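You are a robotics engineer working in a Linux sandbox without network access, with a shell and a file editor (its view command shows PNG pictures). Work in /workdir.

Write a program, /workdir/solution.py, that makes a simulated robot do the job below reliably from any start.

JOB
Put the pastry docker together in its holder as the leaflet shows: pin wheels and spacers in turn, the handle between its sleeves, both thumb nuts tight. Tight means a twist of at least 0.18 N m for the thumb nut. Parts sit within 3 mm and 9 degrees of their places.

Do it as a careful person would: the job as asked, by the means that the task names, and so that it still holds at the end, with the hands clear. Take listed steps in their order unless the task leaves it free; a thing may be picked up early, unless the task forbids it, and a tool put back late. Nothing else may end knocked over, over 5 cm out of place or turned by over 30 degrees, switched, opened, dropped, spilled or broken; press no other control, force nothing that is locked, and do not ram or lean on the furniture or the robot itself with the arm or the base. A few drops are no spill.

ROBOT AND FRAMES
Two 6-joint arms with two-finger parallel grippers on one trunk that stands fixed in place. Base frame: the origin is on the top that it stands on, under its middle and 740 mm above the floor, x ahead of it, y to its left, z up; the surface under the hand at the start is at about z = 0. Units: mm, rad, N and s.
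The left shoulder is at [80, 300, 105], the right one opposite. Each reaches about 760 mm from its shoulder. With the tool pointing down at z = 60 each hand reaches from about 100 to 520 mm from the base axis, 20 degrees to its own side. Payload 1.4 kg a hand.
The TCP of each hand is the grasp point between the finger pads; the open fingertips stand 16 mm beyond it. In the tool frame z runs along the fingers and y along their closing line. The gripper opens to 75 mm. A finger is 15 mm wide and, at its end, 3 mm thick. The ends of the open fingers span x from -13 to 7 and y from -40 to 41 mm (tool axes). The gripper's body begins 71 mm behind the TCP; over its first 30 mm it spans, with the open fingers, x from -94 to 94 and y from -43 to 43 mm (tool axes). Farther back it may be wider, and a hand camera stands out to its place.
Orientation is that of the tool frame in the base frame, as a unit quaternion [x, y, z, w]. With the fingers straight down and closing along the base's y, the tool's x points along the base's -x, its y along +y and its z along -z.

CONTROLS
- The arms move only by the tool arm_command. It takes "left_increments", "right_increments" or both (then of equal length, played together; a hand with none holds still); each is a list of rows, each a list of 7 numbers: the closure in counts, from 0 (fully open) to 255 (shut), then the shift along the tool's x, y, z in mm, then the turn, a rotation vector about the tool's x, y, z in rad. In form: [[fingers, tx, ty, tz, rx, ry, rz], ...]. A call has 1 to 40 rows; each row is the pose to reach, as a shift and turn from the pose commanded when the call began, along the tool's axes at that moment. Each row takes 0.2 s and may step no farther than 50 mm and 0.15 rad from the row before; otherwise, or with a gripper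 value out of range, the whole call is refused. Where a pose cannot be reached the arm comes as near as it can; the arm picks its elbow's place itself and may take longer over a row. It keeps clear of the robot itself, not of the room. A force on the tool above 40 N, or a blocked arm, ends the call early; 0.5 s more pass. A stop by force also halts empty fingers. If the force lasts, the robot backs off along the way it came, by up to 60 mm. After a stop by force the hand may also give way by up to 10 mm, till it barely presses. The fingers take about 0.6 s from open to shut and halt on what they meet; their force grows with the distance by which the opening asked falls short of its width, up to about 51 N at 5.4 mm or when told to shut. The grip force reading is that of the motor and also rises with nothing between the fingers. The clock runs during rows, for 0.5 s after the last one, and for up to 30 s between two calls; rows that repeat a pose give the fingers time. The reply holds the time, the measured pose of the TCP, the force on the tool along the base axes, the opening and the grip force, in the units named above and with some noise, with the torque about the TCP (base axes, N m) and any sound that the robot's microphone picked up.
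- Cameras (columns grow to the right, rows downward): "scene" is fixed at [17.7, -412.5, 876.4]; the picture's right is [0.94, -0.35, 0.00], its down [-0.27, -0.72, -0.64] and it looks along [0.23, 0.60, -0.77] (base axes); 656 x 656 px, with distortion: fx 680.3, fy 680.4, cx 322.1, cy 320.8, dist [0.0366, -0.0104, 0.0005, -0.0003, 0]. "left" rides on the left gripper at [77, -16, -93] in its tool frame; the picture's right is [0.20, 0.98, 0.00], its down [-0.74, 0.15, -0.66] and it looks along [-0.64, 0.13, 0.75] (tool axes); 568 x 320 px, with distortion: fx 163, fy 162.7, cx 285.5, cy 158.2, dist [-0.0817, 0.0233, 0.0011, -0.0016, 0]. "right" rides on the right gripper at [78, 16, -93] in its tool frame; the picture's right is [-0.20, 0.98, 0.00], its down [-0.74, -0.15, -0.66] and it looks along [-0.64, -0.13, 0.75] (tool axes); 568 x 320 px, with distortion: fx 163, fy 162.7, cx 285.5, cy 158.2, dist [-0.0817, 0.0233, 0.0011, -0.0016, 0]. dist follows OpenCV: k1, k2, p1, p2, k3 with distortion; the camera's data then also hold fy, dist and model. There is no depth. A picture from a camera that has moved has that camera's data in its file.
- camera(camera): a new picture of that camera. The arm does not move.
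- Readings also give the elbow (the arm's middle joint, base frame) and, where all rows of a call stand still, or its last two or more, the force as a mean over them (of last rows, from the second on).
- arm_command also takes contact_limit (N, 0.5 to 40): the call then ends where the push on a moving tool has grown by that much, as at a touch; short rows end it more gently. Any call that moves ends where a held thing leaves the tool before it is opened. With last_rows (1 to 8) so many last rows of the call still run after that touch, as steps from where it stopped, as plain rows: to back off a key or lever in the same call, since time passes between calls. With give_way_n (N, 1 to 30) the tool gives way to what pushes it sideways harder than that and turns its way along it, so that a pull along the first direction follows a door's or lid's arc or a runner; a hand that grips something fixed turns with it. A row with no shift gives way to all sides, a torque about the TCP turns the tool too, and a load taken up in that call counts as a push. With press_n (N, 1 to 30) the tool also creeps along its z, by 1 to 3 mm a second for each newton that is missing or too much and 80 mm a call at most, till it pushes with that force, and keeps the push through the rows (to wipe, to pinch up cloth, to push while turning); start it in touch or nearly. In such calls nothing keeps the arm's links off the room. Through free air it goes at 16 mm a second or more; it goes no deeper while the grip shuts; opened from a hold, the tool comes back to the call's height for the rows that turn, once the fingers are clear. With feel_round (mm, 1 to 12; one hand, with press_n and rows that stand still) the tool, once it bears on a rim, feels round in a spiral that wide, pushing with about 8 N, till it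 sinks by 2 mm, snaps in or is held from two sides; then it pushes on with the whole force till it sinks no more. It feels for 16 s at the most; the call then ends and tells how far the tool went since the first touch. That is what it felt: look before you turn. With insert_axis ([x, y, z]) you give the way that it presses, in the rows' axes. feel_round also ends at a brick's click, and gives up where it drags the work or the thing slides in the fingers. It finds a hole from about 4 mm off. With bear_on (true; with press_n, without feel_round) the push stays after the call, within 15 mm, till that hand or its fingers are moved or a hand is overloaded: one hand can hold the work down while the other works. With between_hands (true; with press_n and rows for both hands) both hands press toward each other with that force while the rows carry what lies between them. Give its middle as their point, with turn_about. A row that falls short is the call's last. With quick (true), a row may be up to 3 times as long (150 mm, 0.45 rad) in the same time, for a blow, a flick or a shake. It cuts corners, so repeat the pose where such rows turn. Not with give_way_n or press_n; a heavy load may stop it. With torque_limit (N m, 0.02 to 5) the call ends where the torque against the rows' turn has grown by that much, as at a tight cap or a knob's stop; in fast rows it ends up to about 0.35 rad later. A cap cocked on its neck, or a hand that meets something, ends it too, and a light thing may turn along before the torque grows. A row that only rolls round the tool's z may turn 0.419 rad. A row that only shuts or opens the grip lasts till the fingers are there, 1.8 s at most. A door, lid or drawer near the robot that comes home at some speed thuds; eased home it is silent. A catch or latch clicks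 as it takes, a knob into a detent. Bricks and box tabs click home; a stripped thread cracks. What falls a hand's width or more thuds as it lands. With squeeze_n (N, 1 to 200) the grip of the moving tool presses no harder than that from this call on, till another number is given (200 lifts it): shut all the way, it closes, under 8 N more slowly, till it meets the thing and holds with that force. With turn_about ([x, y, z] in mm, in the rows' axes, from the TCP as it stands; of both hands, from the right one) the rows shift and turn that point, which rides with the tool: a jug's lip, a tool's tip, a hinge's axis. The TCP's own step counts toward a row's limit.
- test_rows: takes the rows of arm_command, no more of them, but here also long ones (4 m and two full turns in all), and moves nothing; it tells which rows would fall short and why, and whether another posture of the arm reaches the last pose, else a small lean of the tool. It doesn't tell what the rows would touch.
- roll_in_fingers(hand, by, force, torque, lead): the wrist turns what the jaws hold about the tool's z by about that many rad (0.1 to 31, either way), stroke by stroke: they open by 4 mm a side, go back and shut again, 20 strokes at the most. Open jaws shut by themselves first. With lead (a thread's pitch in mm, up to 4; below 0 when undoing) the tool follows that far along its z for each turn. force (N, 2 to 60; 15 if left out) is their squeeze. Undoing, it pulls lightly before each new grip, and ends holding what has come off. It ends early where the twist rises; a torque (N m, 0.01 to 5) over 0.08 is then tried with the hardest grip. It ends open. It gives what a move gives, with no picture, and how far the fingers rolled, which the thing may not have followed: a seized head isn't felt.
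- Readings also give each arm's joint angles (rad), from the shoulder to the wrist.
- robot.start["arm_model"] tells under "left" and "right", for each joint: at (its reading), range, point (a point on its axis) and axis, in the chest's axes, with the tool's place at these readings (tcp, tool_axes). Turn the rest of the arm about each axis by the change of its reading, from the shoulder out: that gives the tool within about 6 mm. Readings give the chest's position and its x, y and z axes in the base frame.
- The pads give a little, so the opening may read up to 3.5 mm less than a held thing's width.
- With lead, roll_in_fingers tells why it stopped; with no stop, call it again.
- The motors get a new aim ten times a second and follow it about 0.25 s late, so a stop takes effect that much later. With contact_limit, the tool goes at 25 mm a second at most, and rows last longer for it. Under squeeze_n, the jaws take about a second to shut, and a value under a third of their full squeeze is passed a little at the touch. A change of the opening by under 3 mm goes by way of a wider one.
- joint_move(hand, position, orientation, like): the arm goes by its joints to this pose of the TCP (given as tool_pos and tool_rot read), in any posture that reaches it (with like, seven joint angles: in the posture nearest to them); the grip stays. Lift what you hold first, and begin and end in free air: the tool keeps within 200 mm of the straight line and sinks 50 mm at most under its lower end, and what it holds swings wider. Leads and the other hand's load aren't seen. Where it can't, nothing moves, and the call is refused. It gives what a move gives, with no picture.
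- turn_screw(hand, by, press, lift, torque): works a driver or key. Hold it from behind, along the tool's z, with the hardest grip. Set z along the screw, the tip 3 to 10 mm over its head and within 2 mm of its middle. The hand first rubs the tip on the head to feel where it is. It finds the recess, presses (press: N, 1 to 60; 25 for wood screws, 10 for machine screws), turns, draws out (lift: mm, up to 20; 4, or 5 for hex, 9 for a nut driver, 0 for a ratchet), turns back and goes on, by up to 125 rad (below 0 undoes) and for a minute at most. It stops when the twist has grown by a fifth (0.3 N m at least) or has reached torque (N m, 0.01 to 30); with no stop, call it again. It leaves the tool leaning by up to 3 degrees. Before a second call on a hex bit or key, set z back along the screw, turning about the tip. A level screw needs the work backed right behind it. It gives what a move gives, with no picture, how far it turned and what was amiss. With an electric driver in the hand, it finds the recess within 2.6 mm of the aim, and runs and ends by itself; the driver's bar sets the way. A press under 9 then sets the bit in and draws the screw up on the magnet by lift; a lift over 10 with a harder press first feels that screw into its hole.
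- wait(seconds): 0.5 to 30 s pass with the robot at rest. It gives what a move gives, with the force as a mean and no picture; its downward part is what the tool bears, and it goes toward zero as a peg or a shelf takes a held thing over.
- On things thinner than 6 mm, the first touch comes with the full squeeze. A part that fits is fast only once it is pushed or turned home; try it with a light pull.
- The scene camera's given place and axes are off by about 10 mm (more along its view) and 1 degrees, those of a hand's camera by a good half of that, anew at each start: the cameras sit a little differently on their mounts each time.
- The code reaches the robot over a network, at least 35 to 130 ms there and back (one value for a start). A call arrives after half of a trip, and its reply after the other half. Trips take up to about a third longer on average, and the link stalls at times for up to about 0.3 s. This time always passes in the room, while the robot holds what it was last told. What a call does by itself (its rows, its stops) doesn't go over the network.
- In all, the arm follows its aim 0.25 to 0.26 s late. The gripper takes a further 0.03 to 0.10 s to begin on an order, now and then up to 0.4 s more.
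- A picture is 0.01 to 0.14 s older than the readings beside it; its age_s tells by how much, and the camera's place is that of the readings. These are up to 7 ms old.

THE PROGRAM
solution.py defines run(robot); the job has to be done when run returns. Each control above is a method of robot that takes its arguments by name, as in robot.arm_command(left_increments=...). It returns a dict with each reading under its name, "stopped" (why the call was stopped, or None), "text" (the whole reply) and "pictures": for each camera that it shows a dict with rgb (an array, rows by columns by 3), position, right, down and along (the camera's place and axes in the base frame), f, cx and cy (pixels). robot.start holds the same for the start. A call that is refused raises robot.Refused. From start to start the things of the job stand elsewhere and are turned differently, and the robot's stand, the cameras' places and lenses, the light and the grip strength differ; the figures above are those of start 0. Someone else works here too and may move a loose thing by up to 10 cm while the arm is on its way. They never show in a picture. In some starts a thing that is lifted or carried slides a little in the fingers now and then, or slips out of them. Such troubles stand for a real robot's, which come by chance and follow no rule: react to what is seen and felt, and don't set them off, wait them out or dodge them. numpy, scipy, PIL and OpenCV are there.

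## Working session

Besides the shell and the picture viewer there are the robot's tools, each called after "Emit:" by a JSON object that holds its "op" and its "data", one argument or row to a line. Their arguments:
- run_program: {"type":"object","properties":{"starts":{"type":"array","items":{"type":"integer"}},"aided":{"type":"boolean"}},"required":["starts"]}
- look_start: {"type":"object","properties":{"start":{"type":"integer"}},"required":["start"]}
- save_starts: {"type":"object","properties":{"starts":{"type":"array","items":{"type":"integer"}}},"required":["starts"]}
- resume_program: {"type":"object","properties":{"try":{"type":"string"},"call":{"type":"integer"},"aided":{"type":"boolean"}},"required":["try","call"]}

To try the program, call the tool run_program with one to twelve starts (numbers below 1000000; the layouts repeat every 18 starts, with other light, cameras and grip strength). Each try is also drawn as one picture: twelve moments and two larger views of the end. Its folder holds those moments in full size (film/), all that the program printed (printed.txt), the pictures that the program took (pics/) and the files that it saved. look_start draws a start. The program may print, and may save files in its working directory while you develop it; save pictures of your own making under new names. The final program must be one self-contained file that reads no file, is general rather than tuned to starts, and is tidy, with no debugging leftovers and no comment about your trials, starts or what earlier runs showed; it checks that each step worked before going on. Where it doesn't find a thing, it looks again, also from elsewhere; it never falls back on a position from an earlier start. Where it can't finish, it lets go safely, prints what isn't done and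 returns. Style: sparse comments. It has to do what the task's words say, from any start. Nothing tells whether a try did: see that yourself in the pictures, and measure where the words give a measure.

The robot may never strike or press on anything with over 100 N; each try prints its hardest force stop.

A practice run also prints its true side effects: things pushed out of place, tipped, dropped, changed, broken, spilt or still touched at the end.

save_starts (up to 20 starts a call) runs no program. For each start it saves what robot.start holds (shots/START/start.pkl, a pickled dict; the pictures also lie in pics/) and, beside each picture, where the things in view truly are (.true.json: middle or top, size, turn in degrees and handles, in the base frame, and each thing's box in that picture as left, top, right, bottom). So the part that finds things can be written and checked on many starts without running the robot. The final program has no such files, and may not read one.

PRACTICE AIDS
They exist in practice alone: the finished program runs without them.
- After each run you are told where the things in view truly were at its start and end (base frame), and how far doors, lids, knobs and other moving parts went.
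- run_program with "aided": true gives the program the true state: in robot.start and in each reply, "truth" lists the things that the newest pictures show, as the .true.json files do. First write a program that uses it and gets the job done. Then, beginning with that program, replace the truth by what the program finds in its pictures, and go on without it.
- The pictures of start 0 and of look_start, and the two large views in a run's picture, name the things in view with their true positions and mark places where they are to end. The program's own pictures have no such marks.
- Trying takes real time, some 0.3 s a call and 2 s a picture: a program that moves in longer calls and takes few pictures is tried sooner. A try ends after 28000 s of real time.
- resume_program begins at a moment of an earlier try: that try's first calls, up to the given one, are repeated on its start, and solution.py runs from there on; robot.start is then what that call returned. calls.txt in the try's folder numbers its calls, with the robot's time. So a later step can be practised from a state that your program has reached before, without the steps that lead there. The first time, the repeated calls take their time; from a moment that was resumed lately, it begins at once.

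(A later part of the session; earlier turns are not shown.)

Emit:
{"op": "run_program", "data": {
  "starts": [18,19,20,21,22,23,24,25,26,27,28,35]
}}

```text
start 18: the program ran to its end; ended at 1252 s after 779 calls; force stops 0; side effects: none; picture: runs/027_start18/film.png
truly, at the start (base frame, mm): docker frame middle [436.0, -133.0, 24.0], turned -166.0 degrees; pin wheel middle [204.0, 301.0, 7.0], turned 81.0 degrees; spacer ring middle [158.0, 79.0, 6.0], turned 11.0 degrees; pin wheel middle [190.0, 418.0, 7.0], turned 96.0 degrees; spacer ring middle [430.0, 74.0, 6.0], turned 5.0 degrees; pin wheel middle [195.0, 501.0, 7.0], turned 175.0 degrees; spacer ring middle [202.0, 221.0, 6.0], turned 117.0 degrees; pin wheel middle [373.0, 453.0, 7.0], turned 157.0 degrees; spacer ring middle [374.0, 379.0, 6.0], turned -115.0 degrees; pin wheel middle [299.0, 344.0, 7.0], turned -176.0 degrees; long sleeve middle [383.0, 162.0, 24.0], turned -84.0 degrees; long sleeve middle [357.0, 104.0, 24.0], turned 107.0 degrees; docker handle middle [163.0, -10.0, 12.0], turned 14.0 degrees; cheek plate middle [366.0, 251.0, 16.0], turned -86.0 degrees; thumb nut middle [440.0, 170.0, 7.0], turned 52.0 degrees; thumb nut middle [295.0, 47.0, 7.0], turned 59.0 degrees
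truly, at the end (base frame, mm): docker frame middle [281.0, 170.0, 86.0], turned -91.0 degrees; pin wheel middle [282.0, 198.0, 139.0], turned 10.0 degrees; pin wheel middle [282.0, 198.0, 113.0], turned -9.0 degrees; pin wheel middle [282.0, 198.0, 88.0], turned 82.0 degrees; spacer ring middle [282.0, 198.0, 126.0], turned 119.0 degrees; pin wheel middle [281.0, 198.0, 62.0], turned 98.0 degrees; pin wheel middle [281.0, 198.0, 36.0], turned 144.0 degrees; long sleeve middle [280.0, 142.0, 124.0], turned -88.0 degrees; long sleeve middle [281.0, 142.0, 51.0], turned 107.0 degrees; docker handle middle [280.0, 83.0, 85.0], turned -91.0 degrees; cheek plate middle [281.0, 170.0, 151.0], turned -91.0 degrees; thumb nut middle [281.0, 198.0, 161.0], turned 35.0 degrees; thumb nut middle [281.0, 142.0, 161.0], turned -16.0 degrees; cube tin middle [241.0, -300.0, 28.0], turned -93.0 degrees; cube tin middle [241.0, -395.0, 28.0], turned -86.0 degrees; cube tin middle [341.0, -300.0, 28.0], turned -88.0 degrees
done 16 [779 1252s] cpu 145 heard []

start 19: the program ran to its end; ended at 1344 s after 905 calls; force stops 0; side effects: none; picture: runs/027_start19/film.png
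truly, at the start (base frame, mm): docker frame middle [328.0, -9.0, 24.0], turned -161.0 degrees; pin wheel middle [170.0, 414.0, 7.0], turned 74.0 degrees; spacer ring middle [149.0, 240.0, 6.0], turned 79.0 degrees; pin wheel middle [116.0, 559.0, 7.0], turned 140.0 degrees; spacer ring middle [391.0, 267.0, 6.0], turned 27.0 degrees; pin wheel middle [219.0, 640.0, 7.0], turned 109.0 degrees; spacer ring middle [248.0, 437.0, 6.0], turned -106.0 degrees; pin wheel middle [209.0, 558.0, 7.0], turned -179.0 degrees; spacer ring middle [369.0, 475.0, 6.0], turned -102.0 degrees; pin wheel middle [346.0, 555.0, 7.0], turned 82.0 degrees; long sleeve middle [259.0, 163.0, 24.0], turned 127.0 degrees; long sleeve middle [436.0, 216.0, 24.0], turned -137.0 degrees; docker handle middle [119.0, 45.0, 12.0], turned -59.0 degrees; cheek plate middle [324.0, 399.0, 16.0], turned -77.0 degrees; thumb nut middle [289.0, 298.0, 7.0], turned 69.0 degrees; thumb nut middle [378.0, 208.0, 7.0], turned 64.0 degrees
truly, at the end (base frame, mm): docker frame middle [231.0, 320.0, 86.0], turned -91.0 degrees; pin wheel middle [231.0, 348.0, 139.0], turned 80.0 degrees; spacer ring middle [231.0, 348.0, 126.0], turned 165.0 degrees; pin wheel middle [231.0, 348.0, 113.0], turned 56.0 degrees; pin wheel middle [231.0, 348.0, 62.0], turned 55.0 degrees; pin wheel middle [231.0, 348.0, 36.0], turned 148.0 degrees; pin wheel middle [231.0, 348.0, 88.0], turned 78.0 degrees; long sleeve middle [231.0, 292.0, 124.0], turned 132.0 degrees; long sleeve middle [230.0, 293.0, 51.0], turned -144.0 degrees; docker handle middle [230.0, 233.0, 85.0], turned -91.0 degrees; cheek plate middle [231.0, 320.0, 151.0], turned -92.0 degrees; thumb nut middle [231.0, 292.0, 161.0], turned -1.0 degrees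; thumb nut middle [231.0, 348.0, 161.0], turned 129.0 degrees; cube tin middle [191.0, -245.0, 28.0], turned -86.0 degrees; cube tin middle [291.0, -245.0, 28.0], turned -95.0 degrees; cocoa dough coil middle [326.0, -395.0, 22.0], turned -130.0 degrees
done 16 [905 1344s] cpu 155 heard [(218, ' thud'), (241, ' thud')]
[499 746s] SETBACK the sleeve is gone from its place < pick<advance<mount<work<run<run<run

start 20: the program ran to its end; ended at 1517 s after 916 calls; force stops 0; side effects: none; picture: runs/027_start20/film.png
truly, at the start (base frame, mm): docker frame middle [354.0, -154.0, 24.0], turned -178.0 degrees; pin wheel middle [156.0, 242.0, 7.0], turned 61.0 degrees; spacer ring middle [313.0, 567.0, 6.0], turned -87.0 degrees; pin wheel middle [250.0, 318.0, 7.0], turned 128.0 degrees; spacer ring middle [121.0, 590.0, 6.0], turned -57.0 degrees; pin wheel middle [262.0, 439.0, 7.0], turned 152.0 degrees; spacer ring middle [166.0, 467.0, 6.0], turned -80.0 degrees; pin wheel middle [344.0, 495.0, 7.0], turned -178.0 degrees; spacer ring middle [454.0, 350.0, 6.0], turned 63.0 degrees; pin wheel middle [390.0, 354.0, 7.0], turned -168.0 degrees; long sleeve middle [342.0, 205.0, 24.0], turned 115.0 degrees; long sleeve middle [446.0, 146.0, 24.0], turned 67.0 degrees; docker handle middle [125.0, 6.0, 12.0], turned 89.0 degrees; cheek plate middle [416.0, 225.0, 16.0], turned -116.0 degrees; thumb nut middle [261.0, 35.0, 7.0], turned 37.0 degrees; thumb nut middle [340.0, 60.0, 7.0], turned 122.0 degrees
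truly, at the end (base frame, mm): docker frame middle [281.0, 170.0, 86.0], turned -91.0 degrees; pin wheel middle [282.0, 198.0, 139.0], turned 125.0 degrees; spacer ring middle [282.0, 198.0, 100.0], turned -163.0 degrees; pin wheel middle [282.0, 198.0, 113.0], turned 66.0 degrees; spacer ring middle [282.0, 198.0, 75.0], turned -178.0 degrees; pin wheel middle [282.0, 198.0, 88.0], turned 96.0 degrees; spacer ring middle [282.0, 198.0, 126.0], turned 171.0 degrees; pin wheel middle [282.0, 198.0, 62.0], turned 123.0 degrees; spacer ring middle [281.0, 198.0, 49.0], turned 64.0 degrees; pin wheel middle [282.0, 199.0, 36.0], turned -173.0 degrees; long sleeve middle [281.0, 142.0, 124.0], turned -92.0 degrees; long sleeve middle [281.0, 142.0, 51.0], turned 72.0 degrees; docker handle middle [279.0, 83.0, 85.0], turned -91.0 degrees; cheek plate middle [281.0, 170.0, 152.0], turned 89.0 degrees; thumb nut middle [281.0, 198.0, 161.0], turned 103.0 degrees; thumb nut middle [340.0, 60.0, 7.0], turned 122.0 degrees
Stopped: the nut is gone from its place.
Not fitted: nut
done 15 [916 1516s] cpu 217 heard []
[878 1431s] SETBACK the nut is gone from its place < pick<advance<mount<work<run<run<run<<
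[888 1452s] SETBACK the nut is gone from its place < pick<advance<mount<work<run<run<run<<
[898 1473s] SETBACK the nut is gone from its place < pick<advance<mount<work<run<run<run<<
[908 1494s] SETBACK the nut is gone from its place < pick<advance<mount<work<run<run<run<<

start 21: the program ran to its end; ended at 489 s after 316 calls; force stops 0; side effects: none; picture: runs/027_start21/film.png
truly, at the start (base frame, mm): docker frame middle [439.0, -248.0, 24.0], turned 165.0 degrees; pin wheel middle [196.0, 187.0, 7.0], turned 120.0 degrees; spacer ring middle [448.0, 2.0, 6.0], turned -85.0 degrees; pin wheel middle [264.0, 292.0, 7.0], turned 128.0 degrees; pin wheel middle [290.0, 427.0, 7.0], turned 141.0 degrees; spacer ring middle [337.0, 158.0, 6.0], turned 144.0 degrees; pin wheel middle [369.0, 341.0, 7.0], turned -175.0 degrees; spacer ring middle [396.0, 448.0, 6.0], turned -56.0 degrees; pin wheel middle [369.0, 266.0, 7.0], turned -6.0 degrees; long sleeve middle [386.0, -5.0, 24.0], turned 90.0 degrees; long sleeve middle [490.0, -1.0, 24.0], turned 106.0 degrees; docker handle middle [266.0, -112.0, 12.0], turned -99.0 degrees; cheek plate middle [420.0, 105.0, 16.0], turned -76.0 degrees; thumb nut middle [374.0, -52.0, 7.0], turned 113.0 degrees; thumb nut middle [445.0, -55.0, 7.0], turned 83.0 degrees; drying board middle [437.0, -255.0, 10.0], turned -105.0 degrees
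truly, at the end (base frame, mm): docker frame middle [281.0, 70.0, 86.0], turned -90.0 degrees; pin wheel middle [281.0, 98.0, 36.0], turned 129.0 degrees; pin wheel middle [280.0, 99.0, 88.0], turned 67.0 degrees; spacer ring middle [134.0, 365.0, 6.0], turned 139.0 degrees; pin wheel middle [280.0, 99.0, 62.0], turned 68.0 degrees; pin wheel middle [281.0, 99.0, 114.0], turned 102.0 degrees; spacer ring middle [280.0, 98.0, 49.0], turned -146.0 degrees; pin wheel middle [369.0, 266.0, 7.0], turned -6.0 degrees; long sleeve middle [386.0, -5.0, 24.0], turned 90.0 degrees; long sleeve middle [490.0, -1.0, 24.0], turned 106.0 degrees; docker handle middle [266.0, -112.0, 12.0], turned -99.0 degrees; cheek plate middle [420.0, 105.0, 16.0], turned -76.0 degrees; thumb nut middle [374.0, -52.0, 7.0], turned 113.0 degrees; thumb nut middle [445.0, -55.0, 7.0], turned 83.0 degrees; cube tin middle [241.0, -400.0, 28.0], turned -93.0 degrees; cube tin middle [341.0, -400.0, 28.0], turned -88.0 degrees
Stopped: no way was found to take the spacer.
Not fitted: spacer, wheel, sleeve, handle, sleeve, plate, nut, nut
done 8 [316 489s] cpu 99 heard []
[315 483s] SETBACK no way was found to take the spacer < plan<advance<mount<work<run<run<r
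[315 483s] SETBACK no way was found to take the spacer < plan<advance<mount<work<run<run<r
[315 483s] SETBACK no way was found to take the spacer < plan<advance<mount<work<run<run<r
[315 483s] SETBACK no way was found to take the spacer < plan<advance<mount<work<run<run<r

start 22: the program ran to its end; ended at 1185 s after 480 calls; force stops 0; side effects: none; picture: runs/027_start22/film.png
truly, at the start (base frame, mm): docker frame middle [449.0, -230.0, 24.0], turned 180.0 degrees; pin wheel middle [211.0, 111.0, 7.0], turned 128.0 degrees; spacer ring middle [463.0, 191.0, 6.0], turned 156.0 degrees; pin wheel middle [160.0, 254.0, 7.0], turned -20.0 degrees; spacer ring middle [378.0, 79.0, 6.0], turned -65.0 degrees; pin wheel middle [189.0, 421.0, 7.0], turned 137.0 degrees; spacer ring middle [330.0, 463.0, 6.0], turned -124.0 degrees; pin wheel middle [247.0, 304.0, 7.0], turned 158.0 degrees; spacer ring middle [470.0, 374.0, 6.0], turned -82.0 degrees; pin wheel middle [405.0, 279.0, 7.0], turned 161.0 degrees; long sleeve middle [380.0, 19.0, 24.0], turned 14.0 degrees; long sleeve middle [414.0, -98.0, 24.0], turned 103.0 degrees; docker handle middle [163.0, -154.0, 12.0], turned -17.0 degrees; cheek plate middle [445.0, 88.0, 16.0], turned -73.0 degrees; thumb nut middle [292.0, -46.0, 7.0], turned -142.0 degrees; thumb nut middle [306.0, -164.0, 7.0], turned 103.0 degrees
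truly, at the end (base frame, mm): docker frame middle [449.0, -230.0, 24.0], turned 180.0 degrees; pin wheel middle [211.0, 111.0, 7.0], turned 128.0 degrees; spacer ring middle [463.0, 191.0, 6.0], turned 156.0 degrees; pin wheel middle [160.0, 254.0, 7.0], turned -20.0 degrees; spacer ring middle [378.0, 79.0, 6.0], turned -65.0 degrees; pin wheel middle [189.0, 421.0, 7.0], turned 137.0 degrees; spacer ring middle [330.0, 463.0, 6.0], turned -124.0 degrees; pin wheel middle [247.0, 304.0, 7.0], turned 158.0 degrees; spacer ring middle [470.0, 374.0, 6.0], turned -82.0 degrees; pin wheel middle [405.0, 279.0, 7.0], turned 161.0 degrees; long sleeve middle [380.0, 19.0, 24.0], turned 14.0 degrees; long sleeve middle [414.0, -98.0, 24.0], turned 103.0 degrees; docker handle middle [163.0, -154.0, 12.0], turned -17.0 degrees; cheek plate middle [445.0, 88.0, 16.0], turned -73.0 degrees; thumb nut middle [361.0, -53.0, 7.0], turned -136.0 degrees; thumb nut middle [306.0, -164.0, 7.0], turned 103.0 degrees
Stopped: no way was found to take the frame.
Not fitted: frame, wheel, spacer, wheel, spacer, wheel, spacer, wheel, spacer, wheel, sleeve, handle, sleeve, plate, nut, nut
done 0 [480 1185s] cpu 423 heard []
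[477 1179s] SETBACK no way was found to take the frame < plan<advance<mount<work<run<run<r
[478 1180s] SETBACK no way was found to take the frame < plan<advance<mount<work<run<run<r
[479 1181s] SETBACK no way was found to take the frame < plan<advance<mount<work<run<run<r
[479 1181s] SETBACK no way was found to take the frame < plan<advance<mount<work<run<run<r

start 23: the program ran to its end; ended at 954 s after 613 calls; force stops 0; side effects: dock cheek is still touched; picture: runs/027_start23/film.png
truly, at the start (base frame, mm): docker frame middle [413.0, 75.0, 24.0], turned -175.0 degrees; pin wheel middle [241.0, 498.0, 7.0], turned 87.0 degrees; spacer ring middle [82.0, 690.0, 6.0], turned 23.0 degrees; pin wheel middle [239.0, 595.0, 7.0], turned 108.0 degrees; spacer ring middle [383.0, 506.0, 6.0], turned -49.0 degrees; pin wheel middle [285.0, 726.0, 7.0], turned 173.0 degrees; spacer ring middle [151.0, 575.0, 6.0], turned 113.0 degrees; pin wheel middle [442.0, 609.0, 7.0], turned 152.0 degrees; spacer ring middle [248.0, 801.0, 6.0], turned 89.0 degrees; pin wheel middle [451.0, 471.0, 7.0], turned -163.0 degrees; long sleeve middle [407.0, 290.0, 24.0], turned 27.0 degrees; long sleeve middle [434.0, 192.0, 24.0], turned 102.0 degrees; docker handle middle [182.0, 191.0, 12.0], turned -74.0 degrees; cheek plate middle [399.0, 375.0, 16.0], turned -70.0 degrees; thumb nut middle [258.0, 280.0, 7.0], turned 79.0 degrees; thumb nut middle [269.0, 172.0, 7.0], turned 77.0 degrees
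truly, at the end (base frame, mm): docker frame middle [281.0, 370.0, 86.0], turned -90.0 degrees; pin wheel middle [282.0, 399.0, 88.0], turned 81.0 degrees; spacer ring middle [282.0, 399.0, 75.0], turned -54.0 degrees; pin wheel middle [282.0, 399.0, 139.0], turned 112.0 degrees; spacer ring middle [281.0, 398.0, 126.0], turned -42.0 degrees; pin wheel middle [282.0, 398.0, 113.0], turned 172.0 degrees; spacer ring middle [282.0, 398.0, 49.0], turned 53.0 degrees; pin wheel middle [281.0, 399.0, 36.0], turned 151.0 degrees; spacer ring middle [282.0, 398.0, 100.0], turned 53.0 degrees; pin wheel middle [282.0, 399.0, 62.0], turned -159.0 degrees; long sleeve middle [281.0, 342.0, 125.0], turned 23.0 degrees; long sleeve middle [281.0, 342.0, 51.0], turned 83.0 degrees; docker handle middle [281.0, 283.0, 85.0], turned -90.0 degrees; cheek plate middle [144.0, 429.0, 158.0], turned -120.0 degrees; thumb nut middle [221.0, 267.0, 7.0], turned 74.0 degrees; thumb nut middle [269.0, 172.0, 7.0], turned 77.0 degrees
Stopped: the plate is held awkwardly.
Not fitted: plate, nut, nut
done 13 [613 954s] cpu 184 heard []
[608 919s] SETBACK the plate is held awkwardly < seat_pose<line_up<insert<fit_part<advance
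[609 927s] SETBACK the plate is held awkwardly < seat_pose<line_up<insert<fit_part<advance
[610 928s] SETBACK the plate is held awkwardly < seat_pose<line_up<insert<fit_part<advance
[611 935s] SETBACK the plate is held awkwardly < seat_pose<line_up<insert<fit_part<advance

start 24: the program ran to its end; ended at 498 s after 336 calls; force stops 0; side effects: none; picture: runs/027_start24/film.png
truly, at the start (base frame, mm): docker frame middle [442.0, -253.0, 24.0], turned 172.0 degrees; pin wheel middle [266.0, 187.0, 7.0], turned 110.0 degrees; pin wheel middle [139.0, 180.0, 7.0], turned 127.0 degrees; spacer ring middle [363.0, 355.0, 6.0], turned 23.0 degrees; pin wheel middle [266.0, 363.0, 7.0], turned 161.0 degrees; spacer ring middle [155.0, 437.0, 6.0], turned 40.0 degrees; pin wheel middle [436.0, 336.0, 7.0], turned 169.0 degrees; spacer ring middle [332.0, 171.0, 6.0], turned 22.0 degrees; pin wheel middle [362.0, 242.0, 7.0], turned 176.0 degrees; long sleeve middle [430.0, 9.0, 24.0], turned 98.0 degrees; long sleeve middle [371.0, 12.0, 24.0], turned 125.0 degrees; docker handle middle [290.0, -240.0, 12.0], turned -159.0 degrees; cheek plate middle [403.0, 150.0, 16.0], turned -96.0 degrees; thumb nut middle [380.0, -54.0, 7.0], turned 100.0 degrees; thumb nut middle [365.0, -127.0, 7.0], turned 125.0 degrees; drying board middle [441.0, -260.0, 10.0], turned -98.0 degrees
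truly, at the end (base frame, mm): docker frame middle [281.0, 70.0, 86.0], turned -89.0 degrees; pin wheel middle [281.0, 98.0, 88.0], turned 117.0 degrees; pin wheel middle [139.0, 180.0, 7.0], turned 127.0 degrees; pin wheel middle [281.0, 98.0, 114.0], turned 83.0 degrees; pin wheel middle [281.0, 98.0, 62.0], turned 113.0 degrees; pin wheel middle [281.0, 98.0, 36.0], turned 178.0 degrees; long sleeve middle [430.0, 9.0, 24.0], turned 98.0 degrees; long sleeve middle [371.0, 12.0, 24.0], turned 125.0 degrees; docker handle middle [290.0, -240.0, 12.0], turned -159.0 degrees; cheek plate middle [403.0, 150.0, 16.0], turned -96.0 degrees; thumb nut middle [380.0, -54.0, 7.0], turned 100.0 degrees; thumb nut middle [365.0, -127.0, 7.0], turned 125.0 degrees; cube tin middle [241.0, -400.0, 28.0], turned -93.0 degrees; cube tin middle [341.0, -400.0, 28.0], turned -88.0 degrees; cube tin middle [241.0, -495.0, 28.0], turned -86.0 degrees; cube tin middle [341.0, -495.0, 28.0], turned -95.0 degrees
Stopped: no way was found to take the spacer.
Not fitted: spacer, wheel, sleeve, handle, sleeve, plate, nut, nut
done 8 [336 498s] cpu 97 heard []
[335 492s] SETBACK no way was found to take the spacer < plan<advance<mount<work<run<run<r
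[335 492s] SETBACK no way was found to take the spacer < plan<advance<mount<work<run<run<r
[335 492s] SETBACK no way was found to take the spacer < plan<advance<mount<work<run<run<r
[335 492s] SETBACK no way was found to take the spacer < plan<advance<mount<work<run<run<r

start 25: the program ran to its end; ended at 692 s after 465 calls; force stops 0; side effects: none; picture: runs/027_start25/film.png
truly, at the start (base frame, mm): docker frame middle [398.0, -231.0, 24.0], turned 179.0 degrees; pin wheel middle [192.0, 205.0, 7.0], turned 94.0 degrees; spacer ring middle [127.0, 113.0, 6.0], turned -111.0 degrees; pin wheel middle [248.0, 292.0, 7.0], turned 117.0 degrees; spacer ring middle [462.0, 49.0, 6.0], turned -83.0 degrees; pin wheel middle [294.0, 439.0, 7.0], turned 131.0 degrees; spacer ring middle [505.0, 362.0, 6.0], turned -132.0 degrees; pin wheel middle [417.0, 342.0, 7.0], turned 146.0 degrees; spacer ring middle [613.0, 338.0, 6.0], turned 158.0 degrees; pin wheel middle [290.0, 203.0, 7.0], turned -179.0 degrees; long sleeve middle [404.0, 67.0, 24.0], turned -48.0 degrees; long sleeve middle [465.0, -55.0, 24.0], turned 94.0 degrees; docker handle middle [168.0, -160.0, 12.0], turned -126.0 degrees; cheek plate middle [379.0, 154.0, 16.0], turned -75.0 degrees; thumb nut middle [426.0, 4.0, 7.0], turned 90.0 degrees; thumb nut middle [338.0, -61.0, 7.0], turned -77.0 degrees
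truly, at the end (base frame, mm): docker frame middle [281.0, 70.0, 86.0], turned -90.0 degrees; pin wheel middle [281.0, 98.0, 36.0], turned 98.0 degrees; pin wheel middle [281.0, 98.0, 139.0], turned 52.0 degrees; spacer ring middle [281.0, 98.0, 49.0], turned -82.0 degrees; pin wheel middle [282.0, 98.0, 88.0], turned 52.0 degrees; spacer ring middle [281.0, 98.0, 75.0], turned 167.0 degrees; pin wheel middle [281.0, 98.0, 113.0], turned 142.0 degrees; pin wheel middle [282.0, 98.0, 62.0], turned 171.0 degrees; long sleeve middle [404.0, 67.0, 24.0], turned -48.0 degrees; long sleeve middle [282.0, 41.0, 51.0], turned 91.0 degrees; docker handle middle [165.0, -146.0, 12.0], turned -97.0 degrees; cheek plate middle [379.0, 154.0, 16.0], turned -75.0 degrees; thumb nut middle [426.0, 4.0, 7.0], turned 90.0 degrees; thumb nut middle [338.0, -61.0, 7.0], turned -77.0 degrees; cube tin middle [241.0, -400.0, 28.0], turned -93.0 degrees; cube tin middle [341.0, -400.0, 28.0], turned -88.0 degrees
Stopped: no way was found to take the handle.
Not fitted: handle, sleeve, plate, nut, nut
done 11 [465 692s] cpu 118 heard []
[463 683s] SETBACK no way was found to take the handle < plan<advance<mount<work<run<run<r
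[463 683s] SETBACK no way was found to take the handle < plan<advance<mount<work<run<run<r
[463 683s] SETBACK no way was found to take the handle < plan<advance<mount<work<run<run<r
[463 683s] SETBACK no way was found to take the handle < plan<advance<mount<work<run<run<r

start 26: the program ran to its end; ended at 1330 s after 940 calls; force stops 0; side effects: none; picture: runs/027_start26/film.png
truly, at the start (base frame, mm): docker frame middle [421.0, -321.0, 24.0], turned 165.0 degrees; pin wheel middle [147.0, 41.0, 7.0], turned 62.0 degrees; spacer ring middle [194.0, -68.0, 6.0], turned 98.0 degrees; pin wheel middle [250.0, 107.0, 7.0], turned 136.0 degrees; spacer ring middle [356.0, 77.0, 6.0], turned -2.0 degrees; pin wheel middle [156.0, 285.0, 7.0], turned 147.0 degrees; spacer ring middle [484.0, 338.0, 6.0], turned 14.0 degrees; pin wheel middle [246.0, 201.0, 7.0], turned 167.0 degrees; spacer ring middle [105.0, 180.0, 6.0], turned 120.0 degrees; pin wheel middle [386.0, 190.0, 7.0], turned -170.0 degrees; long sleeve middle [409.0, -47.0, 24.0], turned 120.0 degrees; long sleeve middle [422.0, -159.0, 24.0], turned 118.0 degrees; docker handle middle [144.0, -143.0, 12.0], turned -164.0 degrees; cheek plate middle [346.0, -36.0, 16.0], turned -90.0 degrees; thumb nut middle [261.0, -129.0, 7.0], turned 73.0 degrees; thumb nut middle [310.0, -236.0, 7.0], turned 76.0 degrees
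truly, at the end (base frame, mm): docker frame middle [281.0, -30.0, 86.0], turned -91.0 degrees; pin wheel middle [281.0, -1.0, 88.0], turned 71.0 degrees; pin wheel middle [282.0, -2.0, 36.0], turned 145.0 degrees; spacer ring middle [281.0, -2.0, 100.0], turned -3.0 degrees; pin wheel middle [281.0, -2.0, 139.0], turned 170.0 degrees; pin wheel middle [281.0, -2.0, 113.0], turned 177.0 degrees; spacer ring middle [281.0, -2.0, 126.0], turned -12.0 degrees; pin wheel middle [281.0, -2.0, 62.0], turned -173.0 degrees; long sleeve middle [281.0, -57.0, 51.0], turned 145.0 degrees; long sleeve middle [281.0, -58.0, 124.0], turned 113.0 degrees; docker handle middle [280.0, -117.0, 85.0], turned -91.0 degrees; cheek plate middle [281.0, -30.0, 152.0], turned -90.0 degrees; thumb nut middle [281.0, -1.0, 161.0], turned -31.0 degrees; thumb nut middle [310.0, -236.0, 7.0], turned 76.0 degrees; cube tin middle [241.0, -500.0, 28.0], turned -93.0 degrees; cube tin middle [341.0, -500.0, 28.0], turned -88.0 degrees
Stopped: the nut does not run down.
Not fitted: nut, nut
done 14 [940 1330s] cpu 159 heard []
[903 1289s] SETBACK the nut does not run down < screw<mount<work<run<run<run<<module><_run
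[915 1301s] SETBACK the nut does not run down < screw<mount<work<run<run<run<<module><_run
[926 1312s] SETBACK the nut does not run down < screw<mount<work<run<run<run<<module><_run
[937 1323s] SETBACK the nut does not run down < screw<mount<work<run<run<run<<module><_run

start 27: the program ran to its end; ended at 480 s after 323 calls; force stops 0; side effects: none; picture: runs/027_start27/film.png
truly, at the start (base frame, mm): docker frame middle [387.0, -327.0, 24.0], turned 176.0 degrees; pin wheel middle [175.0, 9.0, 7.0], turned 96.0 degrees; spacer ring middle [355.0, 31.0, 6.0], turned 149.0 degrees; pin wheel middle [249.0, 106.0, 7.0], turned 131.0 degrees; spacer ring middle [351.0, 348.0, 6.0], turned 99.0 degrees; pin wheel middle [243.0, 256.0, 7.0], turned 143.0 degrees; spacer ring middle [467.0, 228.0, 6.0], turned 177.0 degrees; pin wheel middle [350.0, 250.0, 7.0], turned 140.0 degrees; spacer ring middle [138.0, 126.0, 6.0], turned -134.0 degrees; pin wheel middle [364.0, 139.0, 7.0], turned -143.0 degrees; long sleeve middle [355.0, -53.0, 24.0], turned -15.0 degrees; long sleeve middle [482.0, -121.0, 24.0], turned 62.0 degrees; docker handle middle [175.0, -352.0, 12.0], turned -91.0 degrees; cheek plate middle [428.0, 33.0, 16.0], turned -76.0 degrees; thumb nut middle [342.0, -159.0, 7.0], turned 83.0 degrees; thumb nut middle [243.0, -214.0, 7.0], turned 71.0 degrees
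truly, at the end (base frame, mm): docker frame middle [281.0, -30.0, 86.0], turned -89.0 degrees; pin wheel middle [175.0, 9.0, 7.0], turned 96.0 degrees; pin wheel middle [280.0, -2.0, 62.0], turned 124.0 degrees; pin wheel middle [280.0, -2.0, 113.0], turned 65.0 degrees; spacer ring middle [281.0, -2.0, 100.0], turned 120.0 degrees; pin wheel middle [281.0, -2.0, 88.0], turned 84.0 degrees; spacer ring middle [280.0, -2.0, 126.0], turned -130.0 degrees; pin wheel middle [281.0, -2.0, 36.0], turned -142.0 degrees; long sleeve middle [355.0, -53.0, 24.0], turned -15.0 degrees; long sleeve middle [482.0, -121.0, 24.0], turned 62.0 degrees; docker handle middle [175.0, -352.0, 12.0], turned -91.0 degrees; cheek plate middle [428.0, 33.0, 16.0], turned -76.0 degrees; thumb nut middle [342.0, -159.0, 7.0], turned 83.0 degrees; thumb nut middle [243.0, -214.0, 7.0], turned 71.0 degrees; small drying board middle [428.0, 33.0, 7.0], turned -76.0 degrees; drying board middle [387.0, -334.0, 10.0], turned -94.0 degrees
Stopped: no way was found to take the wheel.
Not fitted: wheel, sleeve, handle, sleeve, plate, nut, nut
done 9 [323 480s] cpu 112 heard [(146, ' thud')]
[322 470s] SETBACK no way was found to take the wheel < plan<advance<mount<work<run<run<ru
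[322 470s] SETBACK no way was found to take the wheel < plan<advance<mount<work<run<run<ru
[322 470s] SETBACK no way was found to take the wheel < plan<advance<mount<work<run<run<ru
[322 470s] SETBACK no way was found to take the wheel < plan<advance<mount<work<run<run<ru

start 28: the program ran to its end; ended at 1218 s after 844 calls; force stops 0; side effects: none; picture: runs/027_start28/film.png
truly, at the start (base frame, mm): docker frame middle [458.0, -445.0, 24.0], turned 168.0 degrees; pin wheel middle [250.0, 6.0, 7.0], turned 86.0 degrees; spacer ring middle [500.0, -210.0, 6.0], turned 171.0 degrees; pin wheel middle [192.0, 84.0, 7.0], turned 96.0 degrees; spacer ring middle [197.0, -122.0, 6.0], turned 49.0 degrees; pin wheel middle [300.0, 229.0, 7.0], turned 146.0 degrees; spacer ring middle [419.0, 225.0, 6.0], turned 68.0 degrees; pin wheel middle [474.0, 82.0, 7.0], turned 167.0 degrees; spacer ring middle [462.0, 0.0, 6.0], turned -108.0 degrees; pin wheel middle [386.0, 50.0, 7.0], turned -178.0 degrees; long sleeve middle [296.0, -241.0, 24.0], turned 93.0 degrees; long sleeve middle [428.0, -267.0, 24.0], turned 71.0 degrees; docker handle middle [209.0, -391.0, 12.0], turned -151.0 degrees; cheek plate middle [417.0, -83.0, 16.0], turned -125.0 degrees; thumb nut middle [306.0, -295.0, 7.0], turned -59.0 degrees; thumb nut middle [429.0, -218.0, 7.0], turned 101.0 degrees
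truly, at the end (base frame, mm): docker frame middle [281.0, -130.0, 86.0], turned -91.0 degrees; pin wheel middle [282.0, -102.0, 36.0], turned 84.0 degrees; pin wheel middle [282.0, -102.0, 113.0], turned 95.0 degrees; pin wheel middle [282.0, -102.0, 88.0], turned 97.0 degrees; pin wheel middle [282.0, -102.0, 139.0], turned 142.0 degrees; pin wheel middle [282.0, -102.0, 62.0], turned 155.0 degrees; long sleeve middle [280.0, -158.0, 51.0], turned 53.0 degrees; long sleeve middle [281.0, -158.0, 124.0], turned 133.0 degrees; docker handle middle [279.0, -217.0, 85.0], turned -91.0 degrees; cheek plate middle [281.0, -131.0, 151.0], turned -92.0 degrees; thumb nut middle [281.0, -158.0, 161.0], turned -90.0 degrees; thumb nut middle [281.0, -102.0, 161.0], turned 88.0 degrees; cube tin middle [241.0, -600.0, 28.0], turned -93.0 degrees; cube tin middle [341.0, -600.0, 28.0], turned -88.0 degrees; cube tin middle [241.0, -695.0, 28.0], turned -86.0 degrees; drying board middle [456.0, -452.0, 10.0], turned -102.0 degrees
done 16 [844 1218s] cpu 139 heard []

start 35: the program ran to its end; ended at 1156 s after 721 calls; force stops 1, the hardest at 59 N; side effects: none; picture: runs/027_start35/film.png
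truly, at the start (base frame, mm): docker frame middle [449.0, -53.0, 24.0], turned 177.0 degrees; pin wheel middle [186.0, 286.0, 7.0], turned 61.0 degrees; spacer ring middle [421.0, 479.0, 6.0], turned 147.0 degrees; pin wheel middle [156.0, 432.0, 7.0], turned 128.0 degrees; spacer ring middle [95.0, 560.0, 6.0], turned -15.0 degrees; pin wheel middle [221.0, 533.0, 7.0], turned 79.0 degrees; spacer ring middle [546.0, 519.0, 6.0], turned -111.0 degrees; pin wheel middle [350.0, 549.0, 7.0], turned -108.0 degrees; spacer ring middle [340.0, 443.0, 6.0], turned 75.0 degrees; pin wheel middle [248.0, 422.0, 7.0], turned -163.0 degrees; long sleeve middle [330.0, 240.0, 24.0], turned 114.0 degrees; long sleeve middle [350.0, 63.0, 24.0], turned 164.0 degrees; docker handle middle [168.0, 128.0, 12.0], turned -137.0 degrees; cheek plate middle [417.0, 270.0, 16.0], turned -60.0 degrees; thumb nut middle [293.0, 143.0, 7.0], turned 112.0 degrees; thumb nut middle [412.0, 154.0, 7.0], turned -128.0 degrees
truly, at the end (base frame, mm): docker frame middle [281.0, 270.0, 86.0], turned -91.0 degrees; pin wheel middle [282.0, 298.0, 139.0], turned 111.0 degrees; pin wheel middle [282.0, 298.0, 113.0], turned 124.0 degrees; pin wheel middle [281.0, 298.0, 36.0], turned 22.0 degrees; pin wheel middle [282.0, 298.0, 62.0], turned -95.0 degrees; pin wheel middle [282.0, 298.0, 88.0], turned 155.0 degrees; long sleeve middle [280.0, 242.0, 124.0], turned -42.0 degrees; long sleeve middle [281.0, 242.0, 51.0], turned 150.0 degrees; docker handle middle [280.0, 183.0, 85.0], turned -91.0 degrees; cheek plate middle [281.0, 270.0, 152.0], turned -92.0 degrees; thumb nut middle [353.0, 263.0, 7.0], turned -122.0 degrees; thumb nut middle [281.0, 298.0, 161.0], turned -104.0 degrees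; cube tin middle [241.0, -295.0, 28.0], turned -86.0 degrees; cube tin middle [241.0, -200.0, 28.0], turned -93.0 degrees; cube tin middle [341.0, -295.0, 28.0], turned -95.0 degrees; cube tin middle [341.0, -200.0, 28.0], turned -88.0 degrees
Stopped: no way was found to take the nut.
Not fitted: nut
done 15 [721 1156s] cpu 188 heard []
[720 1150s] SETBACK no way was found to take the nut < plan<advance<mount<work<run<run<run
[720 1150s] SETBACK no way was found to take the nut < plan<advance<mount<work<run<run<run
[720 1150s] SETBACK no way was found to take the nut < plan<advance<mount<work<run<run<run
[720 1150s] SETBACK no way was found to take the nut < plan<advance<mount<work<run<run<run
```

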